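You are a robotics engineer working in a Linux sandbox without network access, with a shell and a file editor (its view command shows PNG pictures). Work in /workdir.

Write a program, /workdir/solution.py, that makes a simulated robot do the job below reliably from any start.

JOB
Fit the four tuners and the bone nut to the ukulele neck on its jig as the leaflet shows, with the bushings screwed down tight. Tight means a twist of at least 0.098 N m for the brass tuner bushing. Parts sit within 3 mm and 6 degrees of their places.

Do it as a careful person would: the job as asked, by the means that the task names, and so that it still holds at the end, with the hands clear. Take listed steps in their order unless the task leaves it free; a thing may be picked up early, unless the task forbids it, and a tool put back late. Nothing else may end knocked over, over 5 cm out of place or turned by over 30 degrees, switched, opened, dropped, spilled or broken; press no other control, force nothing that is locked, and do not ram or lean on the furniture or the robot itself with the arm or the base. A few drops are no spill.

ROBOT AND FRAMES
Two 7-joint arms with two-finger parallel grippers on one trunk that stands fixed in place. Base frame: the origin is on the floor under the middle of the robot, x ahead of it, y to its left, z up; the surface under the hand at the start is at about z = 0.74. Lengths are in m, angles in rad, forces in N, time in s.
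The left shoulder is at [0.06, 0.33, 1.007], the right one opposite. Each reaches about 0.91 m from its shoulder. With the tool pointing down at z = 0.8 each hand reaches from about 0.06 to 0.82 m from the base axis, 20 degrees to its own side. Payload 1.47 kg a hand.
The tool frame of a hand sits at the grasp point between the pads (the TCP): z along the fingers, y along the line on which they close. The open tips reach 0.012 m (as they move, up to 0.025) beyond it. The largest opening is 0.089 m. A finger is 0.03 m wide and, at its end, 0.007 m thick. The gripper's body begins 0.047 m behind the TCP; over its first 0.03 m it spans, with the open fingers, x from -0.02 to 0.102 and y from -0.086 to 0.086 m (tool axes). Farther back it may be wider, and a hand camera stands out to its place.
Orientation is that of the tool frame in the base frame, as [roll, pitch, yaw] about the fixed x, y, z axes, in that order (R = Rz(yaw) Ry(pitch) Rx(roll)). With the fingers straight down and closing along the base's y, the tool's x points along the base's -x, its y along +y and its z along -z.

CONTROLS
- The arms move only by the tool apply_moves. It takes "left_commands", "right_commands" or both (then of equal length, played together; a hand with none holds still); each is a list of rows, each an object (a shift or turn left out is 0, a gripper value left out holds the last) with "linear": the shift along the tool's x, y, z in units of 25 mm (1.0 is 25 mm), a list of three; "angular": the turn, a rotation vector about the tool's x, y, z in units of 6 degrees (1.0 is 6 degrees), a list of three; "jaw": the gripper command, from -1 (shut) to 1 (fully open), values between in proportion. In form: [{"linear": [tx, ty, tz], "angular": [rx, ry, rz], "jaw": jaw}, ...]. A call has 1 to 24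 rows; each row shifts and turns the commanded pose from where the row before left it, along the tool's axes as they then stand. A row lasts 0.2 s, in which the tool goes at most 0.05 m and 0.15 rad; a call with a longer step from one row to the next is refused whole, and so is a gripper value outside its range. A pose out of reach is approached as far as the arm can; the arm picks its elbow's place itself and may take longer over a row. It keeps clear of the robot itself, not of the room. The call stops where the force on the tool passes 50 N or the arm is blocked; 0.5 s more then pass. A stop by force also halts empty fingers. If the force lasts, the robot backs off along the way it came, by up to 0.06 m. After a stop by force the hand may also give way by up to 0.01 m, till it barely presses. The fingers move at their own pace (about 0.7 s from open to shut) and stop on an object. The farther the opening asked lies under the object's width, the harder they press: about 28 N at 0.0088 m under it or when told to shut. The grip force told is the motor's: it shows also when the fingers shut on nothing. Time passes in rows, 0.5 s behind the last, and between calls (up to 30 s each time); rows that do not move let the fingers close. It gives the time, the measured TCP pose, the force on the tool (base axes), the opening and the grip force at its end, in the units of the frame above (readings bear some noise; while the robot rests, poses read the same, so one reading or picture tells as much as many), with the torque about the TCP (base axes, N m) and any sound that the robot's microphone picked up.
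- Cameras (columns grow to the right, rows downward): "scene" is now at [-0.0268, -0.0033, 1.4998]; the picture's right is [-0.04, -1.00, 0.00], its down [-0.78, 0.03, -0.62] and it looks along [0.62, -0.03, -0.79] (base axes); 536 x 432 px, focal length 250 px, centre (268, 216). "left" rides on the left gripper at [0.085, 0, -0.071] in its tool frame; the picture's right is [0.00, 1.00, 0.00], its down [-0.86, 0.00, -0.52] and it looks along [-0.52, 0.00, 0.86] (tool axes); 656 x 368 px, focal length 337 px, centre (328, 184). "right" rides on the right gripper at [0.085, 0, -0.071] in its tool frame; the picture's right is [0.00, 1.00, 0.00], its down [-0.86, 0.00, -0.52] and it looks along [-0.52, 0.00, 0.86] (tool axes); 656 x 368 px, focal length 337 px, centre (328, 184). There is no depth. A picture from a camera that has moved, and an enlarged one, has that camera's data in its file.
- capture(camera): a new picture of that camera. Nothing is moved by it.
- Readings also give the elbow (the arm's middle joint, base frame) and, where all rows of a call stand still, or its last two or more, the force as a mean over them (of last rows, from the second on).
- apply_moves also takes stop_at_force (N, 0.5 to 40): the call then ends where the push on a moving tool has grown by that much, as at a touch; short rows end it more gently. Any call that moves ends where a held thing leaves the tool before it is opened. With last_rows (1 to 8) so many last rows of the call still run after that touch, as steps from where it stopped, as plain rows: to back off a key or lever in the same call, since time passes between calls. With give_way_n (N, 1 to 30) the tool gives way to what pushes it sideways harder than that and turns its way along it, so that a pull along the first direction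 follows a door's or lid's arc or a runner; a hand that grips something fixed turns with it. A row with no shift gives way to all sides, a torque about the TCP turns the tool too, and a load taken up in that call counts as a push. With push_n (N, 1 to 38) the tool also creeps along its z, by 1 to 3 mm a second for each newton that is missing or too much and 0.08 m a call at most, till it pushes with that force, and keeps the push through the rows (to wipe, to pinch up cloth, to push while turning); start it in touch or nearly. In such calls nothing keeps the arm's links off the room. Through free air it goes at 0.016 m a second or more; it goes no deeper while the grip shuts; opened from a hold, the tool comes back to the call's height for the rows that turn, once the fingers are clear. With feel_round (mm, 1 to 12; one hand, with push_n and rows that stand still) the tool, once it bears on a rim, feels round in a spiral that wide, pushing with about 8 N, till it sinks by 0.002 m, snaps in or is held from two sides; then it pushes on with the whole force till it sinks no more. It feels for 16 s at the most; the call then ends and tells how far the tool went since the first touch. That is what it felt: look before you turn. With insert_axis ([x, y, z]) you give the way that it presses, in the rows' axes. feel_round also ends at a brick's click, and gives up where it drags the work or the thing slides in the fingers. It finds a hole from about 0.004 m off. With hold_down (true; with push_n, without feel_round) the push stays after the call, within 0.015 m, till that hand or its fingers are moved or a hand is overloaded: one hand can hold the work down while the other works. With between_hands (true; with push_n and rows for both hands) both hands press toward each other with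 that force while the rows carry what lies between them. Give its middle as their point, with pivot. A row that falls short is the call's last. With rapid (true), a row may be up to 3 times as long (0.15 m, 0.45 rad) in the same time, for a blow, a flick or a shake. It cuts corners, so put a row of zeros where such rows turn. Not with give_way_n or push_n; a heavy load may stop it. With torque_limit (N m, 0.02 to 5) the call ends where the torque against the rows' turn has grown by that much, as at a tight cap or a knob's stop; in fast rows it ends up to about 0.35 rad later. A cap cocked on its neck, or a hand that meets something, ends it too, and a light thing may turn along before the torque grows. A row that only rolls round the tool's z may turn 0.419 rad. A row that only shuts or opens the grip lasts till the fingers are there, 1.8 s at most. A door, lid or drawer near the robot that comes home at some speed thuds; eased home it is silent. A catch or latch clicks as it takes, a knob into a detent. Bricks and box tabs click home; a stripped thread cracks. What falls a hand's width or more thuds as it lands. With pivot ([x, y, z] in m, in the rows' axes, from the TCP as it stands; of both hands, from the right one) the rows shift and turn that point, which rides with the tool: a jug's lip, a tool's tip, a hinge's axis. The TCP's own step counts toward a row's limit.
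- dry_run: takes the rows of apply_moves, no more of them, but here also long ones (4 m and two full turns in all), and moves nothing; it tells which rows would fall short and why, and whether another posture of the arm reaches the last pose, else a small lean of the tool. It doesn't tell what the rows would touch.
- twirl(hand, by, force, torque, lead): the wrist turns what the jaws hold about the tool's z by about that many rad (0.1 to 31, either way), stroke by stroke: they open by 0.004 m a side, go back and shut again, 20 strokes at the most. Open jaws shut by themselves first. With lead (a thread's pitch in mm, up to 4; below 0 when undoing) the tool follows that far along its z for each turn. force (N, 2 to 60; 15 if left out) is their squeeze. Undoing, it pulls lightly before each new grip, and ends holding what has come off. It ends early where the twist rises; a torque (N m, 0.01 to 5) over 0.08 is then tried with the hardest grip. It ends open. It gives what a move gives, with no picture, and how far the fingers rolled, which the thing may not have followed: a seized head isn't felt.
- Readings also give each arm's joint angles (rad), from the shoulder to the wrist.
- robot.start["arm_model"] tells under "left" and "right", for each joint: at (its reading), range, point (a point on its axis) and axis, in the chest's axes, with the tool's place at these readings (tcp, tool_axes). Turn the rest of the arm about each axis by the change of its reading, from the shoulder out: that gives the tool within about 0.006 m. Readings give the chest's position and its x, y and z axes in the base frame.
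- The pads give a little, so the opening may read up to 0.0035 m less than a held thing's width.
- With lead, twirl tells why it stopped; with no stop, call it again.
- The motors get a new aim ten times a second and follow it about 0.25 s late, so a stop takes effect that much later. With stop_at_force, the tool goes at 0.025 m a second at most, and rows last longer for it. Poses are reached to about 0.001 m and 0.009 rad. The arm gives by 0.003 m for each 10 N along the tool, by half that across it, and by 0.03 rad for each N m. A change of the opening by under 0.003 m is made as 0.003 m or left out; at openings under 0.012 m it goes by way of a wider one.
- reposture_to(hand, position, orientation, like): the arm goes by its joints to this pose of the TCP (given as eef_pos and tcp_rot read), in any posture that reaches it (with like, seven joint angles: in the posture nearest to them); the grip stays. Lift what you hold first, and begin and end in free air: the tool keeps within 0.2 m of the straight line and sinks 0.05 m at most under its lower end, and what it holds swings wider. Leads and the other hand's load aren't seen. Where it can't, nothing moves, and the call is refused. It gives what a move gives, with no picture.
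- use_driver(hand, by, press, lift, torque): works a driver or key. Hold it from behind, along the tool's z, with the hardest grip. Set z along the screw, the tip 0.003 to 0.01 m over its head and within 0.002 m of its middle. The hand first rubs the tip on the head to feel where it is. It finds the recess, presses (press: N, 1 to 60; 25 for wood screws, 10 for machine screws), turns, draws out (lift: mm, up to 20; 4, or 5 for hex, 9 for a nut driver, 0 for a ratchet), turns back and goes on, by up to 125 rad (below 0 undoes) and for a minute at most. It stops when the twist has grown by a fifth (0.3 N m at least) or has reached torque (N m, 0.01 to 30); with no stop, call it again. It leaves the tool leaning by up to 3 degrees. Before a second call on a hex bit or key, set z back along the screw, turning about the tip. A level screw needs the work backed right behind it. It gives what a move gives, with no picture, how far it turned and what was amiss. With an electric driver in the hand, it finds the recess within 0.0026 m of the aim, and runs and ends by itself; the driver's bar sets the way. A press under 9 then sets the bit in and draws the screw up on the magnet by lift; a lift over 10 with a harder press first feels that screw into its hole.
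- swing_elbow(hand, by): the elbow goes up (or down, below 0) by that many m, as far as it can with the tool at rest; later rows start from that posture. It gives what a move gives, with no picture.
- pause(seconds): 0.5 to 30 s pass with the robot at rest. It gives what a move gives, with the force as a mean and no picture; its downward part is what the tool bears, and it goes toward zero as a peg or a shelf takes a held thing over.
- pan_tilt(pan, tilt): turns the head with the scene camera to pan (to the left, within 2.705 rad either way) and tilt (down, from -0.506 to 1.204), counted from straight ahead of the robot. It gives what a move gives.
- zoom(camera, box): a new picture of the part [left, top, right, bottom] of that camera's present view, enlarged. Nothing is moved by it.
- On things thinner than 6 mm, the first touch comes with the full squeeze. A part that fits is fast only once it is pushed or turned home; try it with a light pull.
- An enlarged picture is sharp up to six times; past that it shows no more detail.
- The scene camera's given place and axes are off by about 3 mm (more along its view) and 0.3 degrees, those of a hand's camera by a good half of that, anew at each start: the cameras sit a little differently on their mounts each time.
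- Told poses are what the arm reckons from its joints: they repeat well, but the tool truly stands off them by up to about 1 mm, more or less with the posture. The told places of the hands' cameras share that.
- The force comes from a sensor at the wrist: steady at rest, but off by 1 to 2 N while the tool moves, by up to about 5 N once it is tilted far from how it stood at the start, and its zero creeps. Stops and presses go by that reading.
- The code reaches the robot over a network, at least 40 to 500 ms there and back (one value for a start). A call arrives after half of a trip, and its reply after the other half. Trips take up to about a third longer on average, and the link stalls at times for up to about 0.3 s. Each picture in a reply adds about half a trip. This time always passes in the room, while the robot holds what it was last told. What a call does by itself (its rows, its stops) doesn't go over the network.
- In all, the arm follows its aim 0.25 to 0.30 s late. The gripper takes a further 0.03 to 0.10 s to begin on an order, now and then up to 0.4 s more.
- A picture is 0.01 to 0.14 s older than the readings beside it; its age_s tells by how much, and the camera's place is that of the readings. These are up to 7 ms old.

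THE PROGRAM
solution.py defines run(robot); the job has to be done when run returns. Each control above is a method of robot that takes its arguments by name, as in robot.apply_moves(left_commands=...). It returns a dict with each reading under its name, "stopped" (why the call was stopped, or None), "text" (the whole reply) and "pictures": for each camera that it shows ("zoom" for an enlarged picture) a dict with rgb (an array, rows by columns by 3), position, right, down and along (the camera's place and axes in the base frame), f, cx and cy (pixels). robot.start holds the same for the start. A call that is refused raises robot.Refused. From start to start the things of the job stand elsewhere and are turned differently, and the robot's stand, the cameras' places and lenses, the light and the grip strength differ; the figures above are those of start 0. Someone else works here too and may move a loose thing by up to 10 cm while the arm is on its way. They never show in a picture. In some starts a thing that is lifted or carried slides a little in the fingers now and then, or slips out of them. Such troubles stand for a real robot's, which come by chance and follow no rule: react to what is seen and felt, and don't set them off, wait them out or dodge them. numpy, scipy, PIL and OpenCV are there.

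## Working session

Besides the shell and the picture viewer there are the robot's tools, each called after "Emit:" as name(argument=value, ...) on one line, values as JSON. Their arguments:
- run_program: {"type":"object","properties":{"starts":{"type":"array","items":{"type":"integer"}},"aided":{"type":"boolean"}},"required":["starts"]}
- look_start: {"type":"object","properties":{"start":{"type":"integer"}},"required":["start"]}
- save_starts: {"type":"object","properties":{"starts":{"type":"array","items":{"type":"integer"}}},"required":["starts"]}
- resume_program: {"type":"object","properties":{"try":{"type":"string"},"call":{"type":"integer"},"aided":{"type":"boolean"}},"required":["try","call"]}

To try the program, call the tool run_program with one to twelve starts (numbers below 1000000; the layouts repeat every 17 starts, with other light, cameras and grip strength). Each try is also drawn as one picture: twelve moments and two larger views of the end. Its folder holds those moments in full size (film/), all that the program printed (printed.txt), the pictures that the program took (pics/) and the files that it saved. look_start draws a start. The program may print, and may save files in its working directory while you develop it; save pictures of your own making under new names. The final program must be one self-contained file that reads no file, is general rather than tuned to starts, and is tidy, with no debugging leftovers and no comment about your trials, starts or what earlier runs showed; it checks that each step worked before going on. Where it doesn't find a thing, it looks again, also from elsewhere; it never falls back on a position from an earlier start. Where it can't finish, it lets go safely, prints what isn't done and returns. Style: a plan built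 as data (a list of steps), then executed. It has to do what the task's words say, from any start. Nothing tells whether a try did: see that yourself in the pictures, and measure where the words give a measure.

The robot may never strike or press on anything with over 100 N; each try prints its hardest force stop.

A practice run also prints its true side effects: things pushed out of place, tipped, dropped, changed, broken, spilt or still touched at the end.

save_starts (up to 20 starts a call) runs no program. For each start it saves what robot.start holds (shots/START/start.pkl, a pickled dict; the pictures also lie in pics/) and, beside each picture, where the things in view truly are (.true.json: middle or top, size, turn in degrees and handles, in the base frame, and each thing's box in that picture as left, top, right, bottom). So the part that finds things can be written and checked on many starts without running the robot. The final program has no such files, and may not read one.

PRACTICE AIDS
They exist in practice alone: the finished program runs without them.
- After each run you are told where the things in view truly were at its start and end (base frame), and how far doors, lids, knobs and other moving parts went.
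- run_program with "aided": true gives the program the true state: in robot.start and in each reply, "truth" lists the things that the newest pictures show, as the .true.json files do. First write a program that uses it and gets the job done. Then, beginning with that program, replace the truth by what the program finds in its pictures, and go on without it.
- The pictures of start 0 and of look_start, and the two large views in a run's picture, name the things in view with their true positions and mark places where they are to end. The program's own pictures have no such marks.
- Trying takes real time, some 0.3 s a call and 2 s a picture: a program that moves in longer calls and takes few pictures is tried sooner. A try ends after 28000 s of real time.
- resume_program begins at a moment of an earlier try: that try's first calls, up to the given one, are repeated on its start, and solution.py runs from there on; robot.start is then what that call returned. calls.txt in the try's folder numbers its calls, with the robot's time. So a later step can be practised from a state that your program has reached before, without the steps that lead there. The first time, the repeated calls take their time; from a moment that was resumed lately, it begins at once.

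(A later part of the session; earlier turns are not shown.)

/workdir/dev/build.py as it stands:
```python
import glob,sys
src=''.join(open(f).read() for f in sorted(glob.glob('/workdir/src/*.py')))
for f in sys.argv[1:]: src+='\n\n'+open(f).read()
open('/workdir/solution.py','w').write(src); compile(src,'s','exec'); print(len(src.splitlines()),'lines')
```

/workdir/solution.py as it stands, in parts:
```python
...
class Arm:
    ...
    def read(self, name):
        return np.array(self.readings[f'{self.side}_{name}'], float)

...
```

```bash
cd /workdir; cat src/b_shapes.py src/c_vision.py; cat dev/dbg.py
```

```text
# ---------------------------------------------------------------- models of the things

def oblong(width, length, radius=0.0, at=(0, 0)):
    """Corners of a rounded rectangle, anticlockwise."""
    arc = np.linspace(0, PI / 2, 4) if radius else np.zeros(1)
    corners = []
    for quarter, signs in enumerate([(1, 1), (-1, 1), (-1, -1), (1, -1)]):
        angles = arc + quarter * PI / 2
        middle = np.multiply(signs, (width / 2 - radius, length / 2 - radius)) + at
        corners.append(middle + radius * np.c_[np.cos(angles), np.sin(angles)])
    return np.vstack(corners)


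def disc(radius, at=(0, 0), sides=18):
    angles = np.arange(sides) * 2 * PI / sides
    return at + radius * np.c_[np.cos(angles), np.sin(angles)]


def hexagon(flats):
    """A hexagon with two flats square to y."""
    return disc(flats / np.sqrt(3), sides=6)


def ring(outline, height):
    return np.c_[outline, np.full(len(outline), float(height))]


# Edges are rows of (start, end, normal of one face, normal of the other); planes bound a convex body.
# A smooth piece shows only its outline.
Piece = namedtuple('Piece', 'edges planes smooth', defaults=(None, False))


def solid(*stages, pose=np.eye(4), smooth=False):
    """A convex body that runs through stages of (outline, height), from below."""
    rings = [moved(pose, ring(*stage)) for stage in stages]
    nexts = [np.roll(r, -1, 0) for r in rings]
    up = np.tile(pose[:3, 2], (len(rings[0]), 1))
    sides = [unit(np.cross(b - a, c - a)) for a, b, c in zip(rings, nexts, rings[1:])]
    faces = [-up, *sides, up]
    edges = [np.stack(row, 1) for row in zip(rings, nexts, faces, faces[1:])]
    edges += [np.stack([a, b, s, np.roll(s, 1, 0)], 1) for a, b, s in zip(rings, rings[1:], sides)]
    planes = np.vstack([np.c_[n, -dot(n, r)] for n, r in zip(faces, [rings[0], *rings])])
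    return Piece(np.vstack(edges), np.unique(planes.round(6), axis=0), smooth)


def prism(outline, low, high, **options):
    return solid((outline, low), (outline, high), **options)


def mouth(outline, height, facing=1):
    """The rim of a hole in a face that looks up (or down)."""
    start = ring(outline, height)
    up = np.tile(facing * Z, (len(start), 1))
    return Piece(np.stack([start, np.roll(start, -1, 0), up, up * 0], 1))


def border(outline, low, high):
    """Where a slab's colour ends: the foot of a wall that shows, the top of one that does not."""
    top, foot = ring(outline, high), ring(outline, low)
    out = unit(np.cross(np.roll(top, -1, 0) - top, Z))
    up = np.tile(Z, (len(top), 1))
    rows = [(top, np.roll(top, -1, 0), -out, out * 0), (foot, np.roll(foot, -1, 0), out, up * 0)]
    return Piece(np.vstack([np.stack(row, 1) for row in rows]))


class Shape:
    """A rigid thing: points on its edges to match in pictures, and the bodies that hide them."""

    def __init__(self, *pieces, step=1.0, keep=lambda points: True):
        self.bodies = [p.planes for p in pieces if p.planes is not None]
        start, end, one, other = np.vstack([p.edges for p in pieces]).transpose(1, 0, 2)
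        counts = np.maximum(1, np.round(norm(end - start, axis=1) / step)).astype(int)
        index = np.repeat(np.arange(len(start)), counts)
        share = np.concatenate([(np.arange(n) + 0.5) / n for n in counts])[:, None]
        points = start[index] + (end - start)[index] * share
        kept = np.ones(len(points), bool) & keep(points)
        self.points, index = points[kept], index[kept]
        smooth = np.concatenate([[p.smooth] * len(p.edges) for p in pieces])[index]
        self.along = unit(end - start)[index]
        self.one, self.other = one[index], other[index]
        self.sharp = (dot(self.one, self.other) < np.cos(40 * DEG)) & ~smooth
        self.middle = (self.points.min(0) + self.points.max(0)) / 2
        self.radius = norm(self.points - self.middle, axis=1).max()
        self._sketches = {}

    def facing(self, eye):
        """Which edge points lie on an outline or a crease that is turned to the eye."""
        rays = eye[..., None, :] - self.points
        one, other = dot(rays, self.one) > 0, dot(rays, self.other) > 0
        return (one != other) | (one & self.sharp)

    def hides(self, points, eye, behind=False):
        """Which points the shape hides from the eye (with behind: also those it backs)."""
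        hidden = np.zeros(len(points), bool)
        for planes in self.bodies:
            outside = points @ planes[:, :3].T + planes[:, 3] + 0.08
            rate = (eye - points) @ planes[:, :3].T + 1e-9
            enter = np.where(rate < 0, -outside / rate, -1 if behind else 0).max(1)
            leave = np.where(rate > 0, -outside / rate, 1).min(1)
            hidden |= np.maximum(enter, -1 if behind else 0) < leave
        return hidden

    def sketch(self, direction, count=24):
        """Indices of a few edge points that show from about that direction: one row along the
        main run of the edges, one across it."""
        key = tuple(np.round(direction * 5).astype(int))
        if key not in self._sketches:
            eye = self.middle + 300 * unit(key)
            index = np.flatnonzero(self.facing(eye))
            index = index[~self.hides(self.points[index], eye)]
            across = np.cross(self.along[index], unit(key))
            shares = (across @ np.linalg.svd(across, full_matrices=False)[2][:2].T) ** 4
            self._sketches[key] = index[[np.searchsorted(s, (np.arange(count) + 0.5) / count * s[-1])
                                         for s in shares.cumsum(0).T]]
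        return self._sketches[key]

    def distance(self, points):
        """About how far points are from the shape (below 0 inside)."""
        return np.min([np.full(len(points), np.inf)]
                      + [(points @ p[:, :3].T + p[:, 3]).max(1) for p in self.bodies], axis=0)


ALONG_Y = turned(-PI / 2 * X)

# Tuner: the origin is under the middle of its gear case, z runs up the post, y to the button.
CASE_HEIGHT, POST_HEIGHT = 12.7, 40.0
POST = solid((disc(2.9), 19.6), (disc(2.9), 38.6), (disc(1.85), POST_HEIGHT))
TUNER = Shape(
    prism(oblong(19.4, 17.4, 1.2), 0.3, CASE_HEIGHT),
    solid((disc(4.45), CASE_HEIGHT), (disc(4.45), 18), (disc(2.9), 19.6)), POST,
    prism(disc(2.6, (0, -7.8), 12), 9, 22, pose=ALONG_Y, smooth=True),
    solid(*[(oblong(18.5 - 2 * cut, 14 - 2 * cut, 6 - cut, (0, 29)), height)
            for cut, height in [(1.2, 4.6), (0, 6.2), (0, 9.4), (1.2, 11)]], smooth=True))

# Bushing: the origin is under the middle of its shank.
FLANGE_TOP, BUSHING_HEIGHT = 5.2, 11.4
BUSHING = Shape(
    prism(disc(4.3), 0.1, 4), prism(disc(7.45, sides=24), 4.1, FLANGE_TOP - 0.1),
    prism(hexagon(11.5), FLANGE_TOP, BUSHING_HEIGHT),
    mouth(hexagon(5.7), BUSHING_HEIGHT), mouth(hexagon(5.7), 0, -1), step=0.6)

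# Nut: the origin is under its middle, x runs along it.
NUT_HEIGHT = 10.8
NUT = Shape(prism(oblong(36, 6), 0, NUT_HEIGHT), step=0.8)

# Neck: the origin is under the headstock between the four holes, y runs to its tip.
HEAD_HEIGHT, SLOT_Y = 12.2, -65.3
HOLES = [np.array(p) for p in product((17.5, -17.5), (-23.0, 23.0))]
NECK_PIECES = [
    prism(np.array([(0, 50.5), (-29, 43.4), (-29, -40.7), (-18.2, -59.5),
                    (18.2, -59.5), (29, -40.7), (29, 43.4)]), 0, HEAD_HEIGHT),
    prism(oblong(35.4, 4.9, at=(0, -59.4)), HEAD_HEIGHT, 16),
    prism(np.array([(18, -68.7), (-18, -68.7), (-23, -321.5), (23, -321.5)]), HEAD_HEIGHT, 18.6),
    *[mouth(disc(5, hole), HEAD_HEIGHT) for hole in HOLES]]
NECK = Shape(*NECK_PIECES, step=1.5)
HEADSTOCK = Shape(*NECK_PIECES, step=1.5, keep=lambda points: points[:, 1] > -75)

# Jig: the origin is on the board under the middle of the pocket plate, with the neck's axes.
BOARD_HEIGHT, PLATE_HEIGHT = 18.0, 4.0
PLATE_PIECES = [border(oblong(67.8, 91.6, 3), 0, PLATE_HEIGHT),
                *[border(oblong(19.2, 21.2, at=hole)[::-1], 0, PLATE_HEIGHT) for hole in HOLES]]
JIG_PIECES = [prism(oblong(225, 420, at=(-39.9, -135.1)), -BOARD_HEIGHT, 0),
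              prism(oblong(68, 34.8, at=(0, -292.9)), 0, 13),
              *[prism(disc(2.5, (54.4, -90 - 42.1 * i), 10), 0, 6.6) for i in range(4)]]
PLATE = Shape(*PLATE_PIECES, step=1.2)
JIG = Shape(*PLATE_PIECES, *JIG_PIECES, step=2.5)
JIG_BULK = Shape(*JIG_PIECES,
                 *[prism(oblong(w, 92, at=(x, 0)), 0, PLATE_HEIGHT) for x, w in [(-30.5, 7), (0, 16), (30.5, 7)]],
                 *[prism(oblong(68, w, at=(0, y)), 0, PLATE_HEIGHT) for y, w in [(-40, 12), (0, 25), (40, 12)]],
                 *[prism(oblong(58, 16, at=(-120.5, y)), 0, 10) for y in (0, -293)], step=10)


def fingertip(opening):
    """How far the tips reach beyond the TCP: the fingers swing on links."""
    return np.sqrt(55 ** 2 - (opening / 2 - 9) ** 2) - 29.93


def fingers(opening):
    """Both fingers in the tool frame; each is a pad, a plate and a rib."""
    layers = [(29.5, 3.3, 1.1, 0, 2), (31.4, 3.7, 0, 2, 6.85), (19, 6.8, 8, 6.85, 12.3)]
    tip = fingertip(opening)
    return Shape(*[
        prism(oblong(width, 38, radius, (0, 19 + back - tip)), opening / 2 + inner, opening / 2 + outer,
              pose=turned(half * Z) @ ALONG_Y, smooth=True)
        for half in (0, PI) for width, radius, back, inner, outer in layers],
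        keep=lambda points: points[:, 2] > tip - 27)


# ---------------------------------------------------------------- matching models to pictures

class View:
    """A picture, its camera's pose, and the (shape, pose) pairs that may be in the way: the hand's
    own parts, and other covers."""

    def __init__(self, camera, picture, pose, own=()):
        self.camera, self.rgb = camera, np.asarray(picture['rgb'])
        self.pose, self.own, self.covers = pose, list(own), []
        self.focal = picture['f']
        self.centre = np.array([picture['cx'], picture['cy']]) - 0.5
        self._tones = {}

    @property
    def eye(self):
        return self.pose[:3, 3]

    def depth(self, points):
        return (points - self.eye) @ self.pose[:3, 2]

    def pixels(self, points):
        local = (points - self.eye) @ self.pose[:3, :3]
        return local[..., :2] / np.maximum(local[..., 2:], 1) * self.focal + self.centre

    def spots(self, pixels, level):
        """Where the rays through pixels meet a level."""
        rays = np.c_[(pixels - self.centre) / self.focal, np.ones(len(pixels))] @ self.pose[:3, :3].T
        return self.eye + rays * (level - self.eye[2]) / np.minimum(rays[:, 2:], -0.3)

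    def shows(self, points, margin=3):
        pixels = self.pixels(points)
        return ((pixels > margin) & (pixels < np.array(self.rgb.shape[1::-1]) - 1 - margin)).all(-1)

    def covered(self, points):
        hidden = np.zeros(len(points), bool)
        for shape, pose in self.own + self.covers:
            back = inv(pose)
            hidden |= shape.hides(moved(back, points), moved(back, self.eye))
        return hidden

    def tones(self, blur):
        """Brightness, yellowness and redness on a log scale, where shade changes only the first."""
        if blur not in self._tones:
            smooth = cv2.GaussianBlur(self.rgb.astype(np.float32), (0, 0), blur)
            r, g, b = cv2.split(np.log(smooth + 20))
            self._tones[blur] = cv2.merge([(r + g + b) / 3, 2 * (g - b), 2 * (r - g)])
        return self._tones[blur]

    def sample(self, pixels, blur=0.8):
        return cv2.remap(self.tones(blur), pixels.astype(np.float32), None, cv2.INTER_LINEAR,
                         borderMode=cv2.BORDER_REPLICATE)

    def edges(self, pixels, normals, reach):
        """For each pixel, the offset of the likeliest edge along its normal, and that edge's worth."""
        blur = max(0.8, round(reach / 2.5) / 2)
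        count = int(reach / blur / 0.7) + 2
        steps = np.arange(-count, count + 1) * blur * 0.7
        line = pixels[:, None] + normals[:, None] * steps[:, None]
        aside = (normals[:, ::-1] * (1, -1))[:, None] * blur * 1.4
        before, on, after = (self.sample(line + k * aside, blur) for k in (-1, 0, 1))
        profile = (before + on + after) / 3
        across = norm(profile[:, 2:] - profile[:, :-2], axis=2)
        lengthwise = norm(after - before, axis=2)[:, 2:-2] / 2
        left, peak, right = across[:, :-2], across[:, 1:-1], across[:, 2:]
        worth = ((peak >= left) & (peak > right)) * peak ** 2 / (peak ** 2 + 4 * lengthwise ** 2 + 0.06 ** 2)
        near = np.exp(-0.5 * (steps[2:-2] / (0.6 * reach)) ** 2)
        best = np.arange(len(pixels)), (worth * near * peak / (peak + 0.15)).argmax(1)
        shift = (left[best] - right[best]) / np.minimum(left[best] - 2 * peak[best] + right[best], -1e-6)
        return steps[2:-2][best[1]] + 0.35 * blur * shift.clip(-1, 1), worth[best]


def hide(views, covers):
    for view in views:
        view.covers = covers


def visible(view, shape, pose, outline_only=False):
    """Indices of the edge points of a shape that a picture should show."""
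    eye = moved(inv(pose), view.eye)
    index = np.flatnonzero(shape.facing(eye))
    index = index[view.shows(moved(pose, shape.points[index]))]
    index = index[~shape.hides(shape.points[index], eye, outline_only)]
    return index[~view.covered(moved(pose, shape.points[index]))]


def edge_gaps(view, shape, pose, index, reach):
    """Edge points of a shape, the directions in which a picture tells their place,
    how far the picture's edges are off them, and what these edges are worth."""
    points = moved(pose, shape.points[index])
    if len(index) < 5:
        return points[:0], points[:0], np.zeros(0), np.zeros(0)
    sideways = unit(np.cross(points - view.eye, shape.along[index] @ pose[:3, :3].T))
    pixels = view.pixels(points)
    normals = unit(sideways @ view.pose[:3, :2])
    scale = dot(view.pixels(points + 0.1 * sideways) - pixels, normals) / 0.1
    offsets, worth = view.edges(pixels, normals, max(1.6, reach * np.median(scale)))
    return points, sideways, offsets / scale, worth


Match = namedtuple('Match', 'pose score worst count')
DIRECTIONS = np.arange(8) * PI / 8


def fit(sights, guess, shifts, turns, reach=3.0, axes=np.eye(3), pivot=(0, 0, 0), outline_only=False):
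    """Move a pose till the edges of (view, shape) pairs lie on those of the pictures. Shifts and
    turns tell how unsure the guess is along and about the axes, at a pivot in the shape. The score is
    the share of the visible edges that the pictures bear out; worst is that share on the worst side."""
    basis = np.kron(np.eye(2), axes)
    prior = basis @ np.diag(1 / np.r_[shifts, turns].clip(1e-5) ** 2) @ basis.T
    pose = guess
    for turn, span in enumerate(np.r_[reach, np.geomspace(reach, 0.5, 3 + int(2 * np.log2(max(reach, 1)))), 0.5]):
        if turn % 2 == 0:
            indices = [visible(view, shape, pose, outline_only) for view, shape in sights]
        found = [edge_gaps(view, shape, pose, index, span) for (view, shape), index in zip(sights, indices)]
        points, sideways, gaps, worth = (np.concatenate(column) for column in zip(*found))
        if len(points) < 12:
            return Match(pose, 0.0, 0.0, 0)
        weights = worth / (1 + (gaps / (0.4 * span)) ** 2) / 0.5 ** 2 * min(1, 300 / len(points))
        rows = np.c_[sideways, np.cross(points - moved(pose, pivot), sideways)]
        so_far = np.r_[moved(pose, pivot) - moved(guess, pivot), rotvec(pose @ inv(guess))]
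        step = np.linalg.solve(rows.T @ (rows * weights[:, None]) + prior,
                               rows.T @ (weights * gaps) - prior @ so_far)
        pose = frame(step[:3]) @ turned(step[3:], moved(pose, pivot)) @ pose
    slack = max(0.45, *(1.4 * view.depth(pose[:3, 3]) / view.focal for view, _ in sights))
    borne = worth * np.exp(-0.5 * ((gaps - rows @ step) / slack) ** 2)
    outward = sideways * np.sign(dot(sideways, points - moved(pose, sights[0][1].middle)))[:, None]
    shares = (outward @ ring(disc(1, sides=16), 0).T).clip(0) ** 4
    worst = ((borne @ shares + 2 * borne.mean()) / (shares.sum(0) + 2)).min()
    return Match(pose, float(borne.mean()), float(worst), len(points))


def fit_level(views, shape, guess, reach=3.0):
    """Fit a thing whose height and tilt are known."""
    return fit([(v, shape) for v in views], guess, (5, 5, 0), (0, 0, 0.3), reach)


def edge_map(view, corner, size, level, grain):
    """For each direction and each spot of a level, how much of such an edge the picture shows there."""
    spots = ring(corner + (grid(*map(np.arange, 2 * size)) - 0.5) * grain / 2, level)
    blur = max(0.8, round(0.7 * grain * view.focal / view.depth(spots.mean(0))) / 2)
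    tones = view.sample(view.pixels(spots).reshape(*2 * size, 2), blur)
    inside = view.shows(spots).reshape(2 * size)
    dx, dy = np.gradient(tones, axis=(0, 1))
    xx, xy, yy = dot(dx, dx), dot(dx, dy), dot(dy, dy)
    layers = []
    for angle in DIRECTIONS:
        c, s = np.float32([np.cos(angle), np.sin(angle)])
        across = c * c * xx + 2 * c * s * xy + s * s * yy
        worth = inside * across / (across + 8 * (xx + yy - across) + 0.045 ** 2)
        layers.append(cv2.dilate(worth, np.ones((4, 4)))[1::2, 1::2])
    layers = np.array(layers)
    return (100 + 150 * (layers - 0.5 * layers.mean(0))).astype(np.uint8)


def search(view, shape, groups, level, middle, span, count, likely):
    """Slide sketches of a shape over a picture, within a span round a middle. Gives the best few
    (score, attitude, spot) of each group of attitudes; the spot is where the shape's middle
    appears at that level. likely(spots, tones) weighs the scores."""
    corners = view.spots(grid((0, 1), (0, 1)) * view.rgb.shape[1::-1], level)[:, :2]
    low, high = np.maximum(corners.min(0), middle[:2] - span), np.minimum(corners.max(0), middle[:2] + span)
    if (high - low).min() < 10:
        return []
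    grain = min(1.3, shape.radius / 12)
    cells = np.ceil((high - low) / 90).astype(int)
    side = np.ceil((high - low) / grain / cells).astype(int)
    margin = int(1.8 * shape.radius / grain)
    layers = edge_map(view, low - margin * grain, cells * side + 2 * margin, level, grain)
    windows = sliding_window_view(layers, side, axis=(1, 2))
    spots = ring(low + grid(*map(np.arange, cells * side)) * grain, level).reshape(*cells * side, 3)
    weights = cv2.blur(likely(spots, view.sample(view.pixels(spots))), (5, 5))
    hits = []
    for attitudes in groups:
        scores, which = np.zeros(cells * side), np.zeros(cells * side, int)
        onward = attitudes.transpose(0, 2, 1)[:, None]
        for first in grid(*map(np.arange, cells)).astype(int) * side:
            centre = spots[tuple(first + side // 2)]
            index = np.array([shape.sketch(d) for d in unit(view.eye - centre) @ attitudes])
            rays = centre - view.eye + (shape.points[index] - shape.middle) @ onward
            normals = np.cross(rays, shape.along[index] @ onward)
            sectors = np.round(np.arctan2(normals[..., 1], normals[..., 0]) / DIRECTIONS[1]).astype(int) % 8
            offsets = (view.eye + rays * (level - view.eye[2]) / rays[..., 2:] - centre)[..., :2] / grain
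            places = np.round(offsets).clip(-margin, margin).astype(int) + margin + first
            halves = np.array([windows[s, p[..., 0], p[..., 1]].sum(1, np.uint16) for s, p in zip(sectors, places)])
            sums = halves[:, 0] + halves[:, 1] + 2 * halves.min(1)
            cell = tuple(map(slice, first, first + side))
            scores[cell], which[cell] = sums.max(0) / (4 * index.shape[2]) - 100, sums.argmax(0)
        scores *= weights
        peaks = np.argwhere(scores == ndimage.maximum_filter(scores, 5))
        best = sorted(map(tuple, peaks), key=lambda peak: -scores[peak])[:count]
        hits += [(scores[peak], attitudes[which[peak]], spots[peak]) for peak in best]
    return hits
import json, sys, time
from PIL import Image
np.set_printoptions(suppress=True, precision=2, linewidth=170)
def six(T): return str(np.r_[T[:3, 3].round(1), (rotvec(T) / DEG).round(1)].tolist()).replace(' ', '')
def where(T): return f"{T[:3,3].round(1)} yaw {heading(T[:3,0])/DEG:.0f} tilt {tilt(T)/DEG:.0f}"
N = {'pic': 0, 'call': 0, 't0': time.time(), 'clock': 0}
LOG = open('log.txt', 'w', buffering=1)
def log(*a): print(*a, file=LOG)
_look, _call, _fit, _attempt, _take, _examine, _lower = Arm.look, Arm.call, fit, attempt, Bench.take, Bench.examine, Job.lower
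def look(self, point, width, *a, **k):
    v = _look(self, point, width, *a, **k); N['pic'] += 1; N['call'] += 1
    v.name = f"p{N['pic']:03d}"
    Image.fromarray(v.rgb).save(v.name + '.png', compress_level=1)
    json.dump(dict(pose=v.pose.tolist(), tool=self.pose.tolist(), f=v.focal, cx=v.centre[0] + .5, cy=v.centre[1] + .5, width=self.opening, side=self.side), open(v.name + '.json', 'w'))
    log('      pic', v.name)
    return v
def call(self, name, **k):
    r = _call(self, name, **k); N['call'] += 1; N['clock'] = r.get('clock')
    opts = {a: b for a, b in k.items() if 'commands' not in a and a not in ('like', 'position', 'orientation', 'seconds', 'hand')}
    e = self.pose[:3, 3] - self.aim[:3, 3]; ln, yw = lean_and_yaw(self.pose)
    log(f"{'   !' if r['stopped'] or opts else '      '}#{N['call']} {self.side[0]} {name[:5]} {opts or ''} at {self.pose[:3,3].round(1)} yaw {yw/DEG:.0f} lean {norm(ln)/DEG:.0f} e {e.round(1)} w {self.opening:.1f} F {self.read('force').round(1)}", r['stopped'] or '')
    if name == 'twirl' or 'feel_round' in opts: log('   !  ', {a: b for a, b in r.items() if not a.startswith(('left', 'right', 'chest', 'head', 'text', 'pict', 'truth', 'stopped'))}, self.read('torque'))
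    elif r.get('sound') or r.get('sounds'): log('   ! sound', r.get('sound') or r.get('sounds'))
    return r
def fit(sights, guess, *a, **k):
    m = _fit(sights, guess, *a, **k); f = sys._getframe(1)
    if f.f_code.co_name == 'fit_level': f = f.f_back
    name = f.f_code.co_name
    if name not in ('detect', '<genexpr>', '<listcomp>') and (name != 'register' or len(sights) > 3):
        log(f"    fit {name} {','.join(getattr(v, 'name', '') for v, _ in sights[:2])} {m.score:.2f} n{m.count} d{six(inv(guess) @ m.pose)} -> {where(m.pose)}")
    return m
import pickle
def keep(job):
    if job is not None and job.jig is not None and N.setdefault('kept', 0) < 8:
        N['kept'] += 1; log('  state', N['kept'])
        pickle.dump((job.jig, None if job.clutter is None else np.uint8(np.clip(job.clutter - TABLE, 0, 255)), [(t.kind.name, t.pose, t.fixed) for t in job.things]), open(f"state{N['kept']}.pkl", 'wb'))
def attempt(robot, name, action, *a):
    log(f"STEP {name} (real {time.time()-N['t0']:.0f}s, clock {N['clock']})")
    def act(*a):
        try: action(*a)
        except Exception as e: log('  TROUBLE', repr(e)); keep(a[0] if a else None); raise
    return _attempt(robot, name, act, *a)
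def take(self, arm, thing, grasp):
    H = inv(grasp.pose) @ thing.pose; c = moved(H, grasp.grip.patch.mean(0))
    log(f"  take {thing.kind.name} {where(thing.pose)} by {arm.side} cost {grasp.cost:.1f} w {grasp.grip.width} o {grasp.opening} lean {norm(lean_and_yaw(grasp.pose)[0])/DEG:.0f} off {c[0]:.0f} bite {fingertip(grasp.grip.width)-c[2]:.1f} then {grasp.sequel}")
    return _take(self, arm, thing, grasp)
def examine(self, thing, *a):
    before = thing.middle; r = _examine(self, thing, *a)
    log(f"  examine {thing.kind.name} {before.round()} -> {r} {thing.middle.round(1)} yaw {heading(thing.pose[:3,0])/DEG:.0f} tilt {tilt(thing.pose)/DEG:.0f}")
    return r
def lower(self, arm, goal, *a):
    r = _lower(self, arm, goal, *a); log(f"  lower {r:.1f} {six(inv(goal) @ arm.pose @ arm.load.held)}"); return r
_gauge, _detect = Job.gauge, detect
def gauge(self, *a):
    r = _gauge(self, *a); log(f"  gauge {r:.2f}"); return r
def detect(views, kind, *a):
    t = time.process_time(); r = _detect(views, kind, *a)
    log(f"    detect {kind.name} {time.process_time()-t:.1f}s", [round(m.score, 2) for m in r[:6]]); return r
Arm.look, Arm.call, Bench.take, Bench.examine, Job.lower, Job.gauge = look, call, take, examine, lower, gauge
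```

```bash
cd /workdir; sleep 200; cat /tmp/k1a.txt | tail -60; cat dev/ov.sh dev/lg.sh; cat dev/show.py
```

```text
--- 0 scan 12 
   r bushing [ 594. -120.  764.] tilt 0 cost 10.9 w 15 o 23 lean 0 off -11 bite 3.3 then 0
   l tuner [587.  69. 778.] tilt 0 cost 8.1 w 20 o 28 lean 0 off 0 bite 1.8 then None
   l tuner [400. -58. 760.] tilt 0 cost 8.1 w 20 o 28 lean 0 off 0 bite 1.7 then None
   l tuner [558. -77. 778.] tilt 0 cost 8.1 w 20 o 28 lean 0 off 0 bite 1.8 then None
   l tuner [722. -52. 751.] tilt 88 cost 36.3 w 5.8 o 14 lean 15 off 6 bite 6.2 then -10
   l tuner [400. -58. 750.] tilt 90 cost 9.0 w 5.8 o 14 lean 5 off -6 bite 5.5 then 70
   l tuner [400. -58. 760.] tilt 0 cost 8.1 w 20 o 28 lean 0 off 0 bite 1.7 then None
   l bushing [385. 122. 746.] tilt 0 cost 8.0 w 12 o 20 lean 0 off 0 bite 2.5 then None
   l bushing [370.  62. 746.] tilt 0 cost 8.0 w 12 o 20 lean 0 off 0 bite 2.5 then None
   l bushing [385.   2. 746.] tilt 0 cost 8.0 w 12 o 20 lean 0 off -0 bite 2.5 then None
   l bushing [340. -38. 746.] tilt 0 cost 8.0 w 12 o 20 lean 0 off 0 bite 2.5 then None
   r nut [ 700. -214.  745.] tilt 0 cost 10.4 w 6 o 14 lean 0 off 3 bite 1.7 then NoneDone: tuners, neck, bushings and nut are fitted.
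    431 calls 101 pics 17 takes 29 s
--- 4 scan 12 
   r bushing [728. -51. 764.] tilt 0 cost 8.5 w 12 o 20 lean 5 off -0 bite 1.8 then -5
   l tuner [722.  40. 778.] tilt 0 cost 8.1 w 20 o 28 lean 0 off 0 bite 1.7 then None
   l tuner [658.  -1. 778.] tilt 0 cost 8.1 w 20 o 28 lean 0 off -0 bite 1.8 then None
   l tuner [507.   9. 760.] tilt 0 cost 8.1 w 20 o 28 lean 0 off -0 bite 1.8 then None
   l tuner [470.  63. 760.] tilt 0 cost 8.1 w 20 o 28 lean 0 off 0 bite 1.7 then None
   l bushing [500. 143. 746.] tilt 0 cost 8.0 w 12 o 20 lean 0 off -0 bite 2.5 then None
   l bushing [440. 123. 746.] tilt 0 cost 8.0 w 12 o 20 lean 0 off -0 bite 2.5 then None
   r bushing [ 794. -183.  747.] tilt 99 cost 57.2 w 15 o 23 lean 10 off -13 bite 6.3 then 60
   r bushing [485.  63. 747.] tilt 50 cost 11.2 w 15 o 23 lean 0 off -11 bite 3.3 then 45
   l bushing [485.  63. 746.] tilt 0 cost 8.0 w 12 o 20 lean 0 off -0 bite 2.5 then None
   r bushing [ 616. -212.  747.] tilt 102 cost 36.8 w 15 o 20 lean 10 off -11 bite 4.0 then 70
   l bushing [485.  63. 746.] tilt 0 cost 8.0 w 12 o 20 lean 0 off -0 bite 2.5 then None
   l nut [440. -37. 745.] tilt 0 cost 9.8 w 6 o 14 lean 0 off 0 bite 1.8 then NoneDone: tuners, neck, bushings and nut are fitted.
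    438 calls 101 pics 17 takes 32 s
--- 13 scan 12 
   l tuner [558.  -1. 778.] tilt 0 cost 8.1 w 20 o 28 lean 0 off 0 bite 1.7 then None
   l tuner [587. -64. 778.] tilt 0 cost 8.1 w 20 o 28 lean 0 off 0 bite 1.7 then None
   l tuner [427. -62. 760.] tilt 0 cost 8.1 w 20 o 28 lean 0 off 0 bite 1.8 then None
   r tuner [ 597. -225.  751.] tilt 88 cost 26.1 w 45 o 53 lean 10 off -11 bite 8.5 then 70
   l tuner [384. 163. 760.] tilt 0 cost 8.1 w 20 o 28 lean 0 off -0 bite 1.7 then None
   l bushing [384.  63. 746.] tilt 0 cost 8.0 w 12 o 20 lean 0 off 0 bite 2.5 then None
   l bushing [384.  63. 746.] tilt 0 cost 8.0 w 12 o 20 lean 0 off -0 bite 2.5 then None
   l bushing [384.   3. 746.] tilt 0 cost 8.0 w 12 o 20 lean 0 off 0 bite 2.5 then None
   l bushing [339. 103. 746.] tilt 0 cost 8.0 w 12 o 20 lean 0 off 0 bite 2.5 then None
   r nut [ 702. -177.  743.] tilt 89 cost 50.1 w 36 o 44 lean 0 off 6 bite 3.3 then 0
   r nut [384.  63. 743.] tilt 90 cost 18.8 w 36 o 44 lean 0 off -10 bite 1.0 then 70
   r nut [384.  63. 745.] tilt 0 cost 9.8 w 6 o 14 lean 0 off 0 bite 1.8 then NoneDone: tuners, neck, bushings and nut are fitted.
    446 calls 101 pics 17 takes 19 s
#!/bin/bash
# overview of a run: steps, takes, troubles
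grep -n "^STEP\|^  take\|TROUB\|examine.*False\|gauge [0-9]*\.[0-9]*$\|  lower" runs/$1/log.txt | grep -v "let go" | sed 's/ (real.*//; s/Trouble(//; s/ yaw [-0-9]*//; s/  */ /g; s/^\([0-9]*\):STEP/\1 S/' | awk '{k=$0; sub(/^[0-9]+/,"",k); if(k!=p1&&k!=p2)print; p2=p1; p1=k}' | sed -n "${2:-1},${3:-200}p" | cut -c1-135
#!/bin/bash
# lg.sh run from-pattern lines [extra grep -v]
grep -v "^      " runs/$1/log.txt | sed -n "/$2/,\$p" | grep -v "fit recognise\|fit at_rest\|fit examine\|stop_at_force': [3456]}\|${4:-zzzz}" | sed 's/stopped in row.*hand): the force on the tool changed.*/TOUCH/; s/ -> \[.*tilt [0-9]*$//; s/np.float64//g' | cut -c1-200 | head -${3:-60}
"""show.py run out scale name[:kind:x,y,z,rx,ry,rz] ...  plain pictures of a run"""
exec(open('/workdir/dev/off.py').read())
run,out,sc=sys.argv[1],sys.argv[2],float(sys.argv[3]); ims=[]
for n in sys.argv[4:]:
    v=load(f'runs/{run}/p{int(n):03d}'); im=cv2.resize(v.rgb,None,fx=sc,fy=sc,interpolation=cv2.INTER_AREA)
    cv2.putText(im,n,(4,16),0,.5,(255,0,0),1); ims.append(im)
sheet(ims,out,2 if sc>.6 else 3)
```

```bash
cd /workdir; python3 dev/build.py dev/dbg.py; python3 -c "import ast;ast.parse(open('solution.py').read())"
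```

```text
1862 lines
```

Emit:
run_program(starts=[54,60,68,81])

```text
start 54: the program ran to its end; ended at 2031 s after 907 calls; force stops 0; side effects: none; picture: runs/018_start54/film.png
truly, at the start (base frame, m): ukulele tuner middle [0.558, 0.024, 0.778], turned -180.0 degrees; ukulele tuner middle [0.584, -0.076, 0.778], turned 175.0 degrees; ukulele tuner middle [0.408, -0.072, 0.76], turned -131.0 degrees; ukulele tuner middle [0.713, -0.11, 0.76], turned -127.0 degrees; ukulele neck middle [0.495, -0.037, 0.777], turned -90.0 degrees; white bone nut middle [0.626, -0.023, 0.763], turned -107.0 degrees; brass tuner bushing middle [0.697, -0.175, 0.746], turned -120.0 degrees; brass tuner bushing middle [0.618, -0.072, 0.764], turned 143.0 degrees; brass tuner bushing middle [0.633, -0.222, 0.764], turned 46.0 degrees; brass tuner bushing middle [0.679, -0.028, 0.764], turned 24.0 degrees; brass baseplate middle [0.5, -0.352, 0.747], turned -90.0 degrees; wound coil middle [0.585, -0.342, 0.746], turned -90.0 degrees; wound coil middle [0.643, -0.342, 0.746], turned -90.0 degrees; cream pickup cover middle [0.72, -0.347, 0.752], turned -90.0 degrees; tuner jig board middle [0.575, -0.038, 0.755], turned -90.0 degrees; polishing cloth middle [0.544, 0.28, 0.76], its own corners [[0.553, 0.24, 0.741], [0.618, 0.3, 0.741], [0.565, 0.221, 0.765], [0.422, 0.314, 0.741]], 22% lying open
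truly, at the end (base frame, m): ukulele tuner middle [0.584, 0.075, 0.778], turned 87.0 degrees; ukulele tuner middle [0.646, 0.074, 0.778], turned -93.0 degrees; ukulele tuner middle [0.584, 0.121, 0.778], turned 86.0 degrees; ukulele tuner middle [0.646, 0.12, 0.778], turned -93.0 degrees; ukulele neck middle [0.615, -0.037, 0.78], turned -90.0 degrees; white bone nut middle [0.615, 0.032, 0.788], turned 90.0 degrees; brass tuner bushing middle [0.632, 0.121, 0.785], turned 42.0 degrees; brass tuner bushing middle [0.597, 0.074, 0.785], turned -16.0 degrees; brass tuner bushing middle [0.597, 0.12, 0.785], turned 160.0 degrees; brass tuner bushing middle [0.632, 0.074, 0.785], turned 43.0 degrees; brass baseplate middle [0.5, -0.352, 0.747], turned -90.0 degrees; black tone knob middle [0.538, 0.522, 0.756], turned -90.0 degrees; polishing cloth middle [0.544, 0.28, 0.76], its own corners [[0.553, 0.24, 0.741], [0.618, 0.3, 0.741], [0.565, 0.221, 0.765], [0.422, 0.314, 0.741]], 22% lying open; wound coil middle [0.585, -0.342, 0.746], turned -90.0 degrees; knurled cap nut middle [0.6, 0.52, 0.754], turned -90.0 degrees; wound coil middle [0.643, -0.342, 0.746], turned -90.0 degrees
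put bushing 2 on its post: the bushing was not gripped as meant
Done: tuners, neck, bushings and nut are fitted.

start 60: the program ran to its end; ended at 2267 s after 869 calls; force stops 0; side effects: none; picture: runs/018_start60/film.png
truly, at the start (base frame, m): ukulele tuner middle [0.558, 0.174, 0.778], turned -180.0 degrees; ukulele tuner middle [0.558, 0.099, 0.778], turned -180.0 degrees; ukulele tuner middle [0.558, 0.024, 0.778], turned -180.0 degrees; ukulele tuner middle [0.656, 0.011, 0.778], turned 106.0 degrees; ukulele neck middle [0.495, 0.113, 0.777], turned -90.0 degrees; white bone nut middle [0.634, -0.088, 0.763], turned -110.0 degrees; brass tuner bushing middle [0.697, 0.109, 0.746], turned 95.0 degrees; brass tuner bushing middle [0.656, 0.256, 0.764], turned 139.0 degrees; brass tuner bushing middle [0.695, -0.1, 0.746], turned 79.0 degrees; brass tuner bushing middle [0.603, 0.166, 0.764], turned 98.0 degrees; polishing cloth middle [0.544, 0.43, 0.76], its own corners [[0.553, 0.39, 0.741], [0.618, 0.45, 0.741], [0.565, 0.371, 0.765], [0.422, 0.464, 0.741]], 22% lying open; tuner jig board middle [0.575, 0.112, 0.755], turned -90.0 degrees; wax tin middle [0.74, 0.393, 0.76], turned -90.0 degrees; brass baseplate middle [0.5, -0.202, 0.747], turned -90.0 degrees; wound coil middle [0.585, -0.192, 0.746], turned -90.0 degrees; ukulele neck leaflet middle [0.823, 0.088, 0.873], turned -90.0 degrees
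truly, at the end (base frame, m): ukulele tuner middle [0.584, 0.271, 0.778], turned 86.0 degrees; ukulele tuner middle [0.646, 0.224, 0.778], turned -93.0 degrees; ukulele tuner middle [0.646, 0.27, 0.778], turned -93.0 degrees; ukulele tuner middle [0.584, 0.225, 0.778], turned 87.0 degrees; ukulele neck middle [0.612, 0.113, 0.78], turned -91.0 degrees; white bone nut middle [0.614, 0.182, 0.788], turned -91.0 degrees; brass tuner bushing middle [0.632, 0.224, 0.785], turned 44.0 degrees; brass tuner bushing middle [0.632, 0.27, 0.785], turned 163.0 degrees; brass tuner bushing middle [0.597, 0.27, 0.785], turned -15.0 degrees; brass tuner bushing middle [0.597, 0.224, 0.785], turned -137.0 degrees; polishing cloth middle [0.544, 0.43, 0.76], its own corners [[0.553, 0.39, 0.741], [0.618, 0.45, 0.741], [0.565, 0.371, 0.765], [0.422, 0.464, 0.741]], 22% lying open; brass baseplate middle [0.5, -0.202, 0.747], turned -90.0 degrees; ceramic bar magnet middle [0.6, -0.527, 0.744], turned -90.0 degrees; black tone knob middle [0.538, 0.672, 0.756], turned -90.0 degrees; maple spacer middle [0.65, -0.527, 0.744], turned -90.0 degrees; wound coil middle [0.585, -0.192, 0.746], turned -90.0 degrees
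stand the nut in its slot: the nut was not gripped as meant
Done: tuners, neck, bushings and nut are fitted.

start 68: the program ran to its end; ended at 1942 s after 811 calls; force stops 0; side effects: none; picture: runs/018_start68/film.png
truly, at the start (base frame, m): ukulele tuner middle [0.436, 0.072, 0.76], turned 18.0 degrees; ukulele tuner middle [0.587, 0.069, 0.778], turned 81.0 degrees; ukulele tuner middle [0.558, -0.077, 0.778], turned -180.0 degrees; ukulele tuner middle [0.722, -0.051, 0.75], turned -62.0 degrees; ukulele neck middle [0.495, 0.012, 0.777], turned -90.0 degrees; white bone nut middle [0.701, -0.213, 0.745], turned 14.0 degrees; brass tuner bushing middle [0.592, 0.165, 0.764], turned -118.0 degrees; brass tuner bushing middle [0.614, 0.028, 0.764], turned 83.0 degrees; brass tuner bushing middle [0.674, 0.093, 0.764], turned -150.0 degrees; brass tuner bushing middle [0.594, -0.12, 0.764], turned 82.0 degrees; polishing cloth middle [0.544, 0.33, 0.76], its own corners [[0.553, 0.29, 0.741], [0.618, 0.35, 0.741], [0.566, 0.271, 0.765], [0.422, 0.364, 0.741]], 22% lying open; tuner jig board middle [0.575, 0.012, 0.755], turned -90.0 degrees; brass baseplate middle [0.5, -0.302, 0.747], turned -90.0 degrees; wax tin middle [0.74, 0.292, 0.76], turned -90.0 degrees; wound coil middle [0.585, -0.293, 0.746], turned -90.0 degrees; white spray cap middle [0.74, 0.377, 0.759], turned -90.0 degrees
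truly, at the end (base frame, m): ukulele tuner middle [0.646, 0.169, 0.778], turned -93.0 degrees; ukulele tuner middle [0.646, 0.123, 0.778], turned -93.0 degrees; ukulele tuner middle [0.584, 0.125, 0.778], turned 87.0 degrees; ukulele tuner middle [0.584, 0.171, 0.778], turned 86.0 degrees; ukulele neck middle [0.613, 0.013, 0.78], turned -91.0 degrees; white bone nut middle [0.614, 0.081, 0.788], turned 89.0 degrees; brass tuner bushing middle [0.632, 0.17, 0.785], turned 43.0 degrees; brass tuner bushing middle [0.597, 0.124, 0.785], turned 12.0 degrees; brass tuner bushing middle [0.597, 0.17, 0.785], turned 159.0 degrees; brass tuner bushing middle [0.632, 0.124, 0.785], turned -20.0 degrees; brass baseplate middle [0.5, -0.302, 0.747], turned -90.0 degrees; polishing cloth middle [0.544, 0.33, 0.76], its own corners [[0.553, 0.29, 0.741], [0.618, 0.35, 0.741], [0.566, 0.271, 0.765], [0.422, 0.364, 0.741]], 22% lying open; black tone knob middle [0.538, 0.572, 0.756], turned -90.0 degrees; wound coil middle [0.585, -0.293, 0.746], turned -90.0 degrees; knurled cap nut middle [0.6, 0.57, 0.754], turned -90.0 degrees; ceramic bar magnet middle [0.6, -0.627, 0.744], turned -90.0 degrees
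stand the nut in its slot: the nut was not gripped as meant
Done: tuners, neck, bushings and nut are fitted.

start 81: the program ran to its end; ended at 2225 s after 945 calls; force stops 0; side effects: none; picture: runs/018_start81/film.png
truly, at the start (base frame, m): ukulele tuner middle [0.427, -0.062, 0.76], turned -127.0 degrees; ukulele tuner middle [0.558, -0.001, 0.778], turned -180.0 degrees; ukulele tuner middle [0.587, -0.064, 0.778], turned -108.0 degrees; ukulele tuner middle [0.597, -0.225, 0.75], turned -169.0 degrees; ukulele neck middle [0.495, 0.013, 0.777], turned -90.0 degrees; white bone nut middle [0.702, -0.177, 0.743], turned 10.0 degrees; brass tuner bushing middle [0.623, 0.072, 0.764], turned -144.0 degrees; brass tuner bushing middle [0.706, -0.087, 0.746], turned -151.0 degrees; brass tuner bushing middle [0.634, -0.07, 0.764], turned 7.0 degrees; brass tuner bushing middle [0.638, -0.013, 0.764], turned 159.0 degrees; tuner jig board middle [0.575, 0.012, 0.755], turned -90.0 degrees; brass baseplate middle [0.5, -0.302, 0.747], turned -90.0 degrees; polishing cloth middle [0.544, 0.33, 0.76], its own corners [[0.553, 0.29, 0.741], [0.618, 0.35, 0.741], [0.565, 0.271, 0.765], [0.422, 0.364, 0.741]], 22% lying open; wound coil middle [0.585, -0.292, 0.746], turned -90.0 degrees; wound coil middle [0.643, -0.292, 0.746], turned -90.0 degrees; wax tin middle [0.74, 0.293, 0.76], turned -90.0 degrees
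truly, at the end (base frame, m): ukulele tuner middle [0.584, 0.125, 0.778], turned 87.0 degrees; ukulele tuner middle [0.646, 0.124, 0.778], turned -93.0 degrees; ukulele tuner middle [0.646, 0.17, 0.778], turned -93.0 degrees; ukulele tuner middle [0.584, 0.171, 0.778], turned 86.0 degrees; ukulele neck middle [0.614, 0.013, 0.78], turned -90.0 degrees; white bone nut middle [0.613, 0.082, 0.788], turned -91.0 degrees; brass tuner bushing middle [0.597, 0.17, 0.785], turned -21.0 degrees; brass tuner bushing middle [0.632, 0.17, 0.785], turned 100.0 degrees; brass tuner bushing middle [0.597, 0.124, 0.785], turned -79.0 degrees; brass tuner bushing middle [0.632, 0.124, 0.785], turned 156.0 degrees; brass baseplate middle [0.5, -0.302, 0.747], turned -90.0 degrees; polishing cloth middle [0.544, 0.33, 0.76], its own corners [[0.553, 0.29, 0.741], [0.618, 0.35, 0.741], [0.565, 0.271, 0.765], [0.422, 0.364, 0.741]], 22% lying open; black tone knob middle [0.538, 0.572, 0.756], turned -90.0 degrees; wound coil middle [0.588, -0.291, 0.746], turned -89.0 degrees; ceramic bar magnet middle [0.6, -0.627, 0.744], turned -90.0 degrees; wound coil middle [0.643, -0.292, 0.746], turned -90.0 degrees
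stand tuner 4 in its pocket: the tuner could not be reached by the fingers
stand tuner 4 in its pocket: the tuner could not be reached by the fingers
stand tuner 4 in its pocket: the tuner could not be reached by the fingers
stand the nut in its slot: the nut slipped in the fingers
have the hands empty: the nut has fallen
Done: tuners, neck, bushings and nut are fitted.
```

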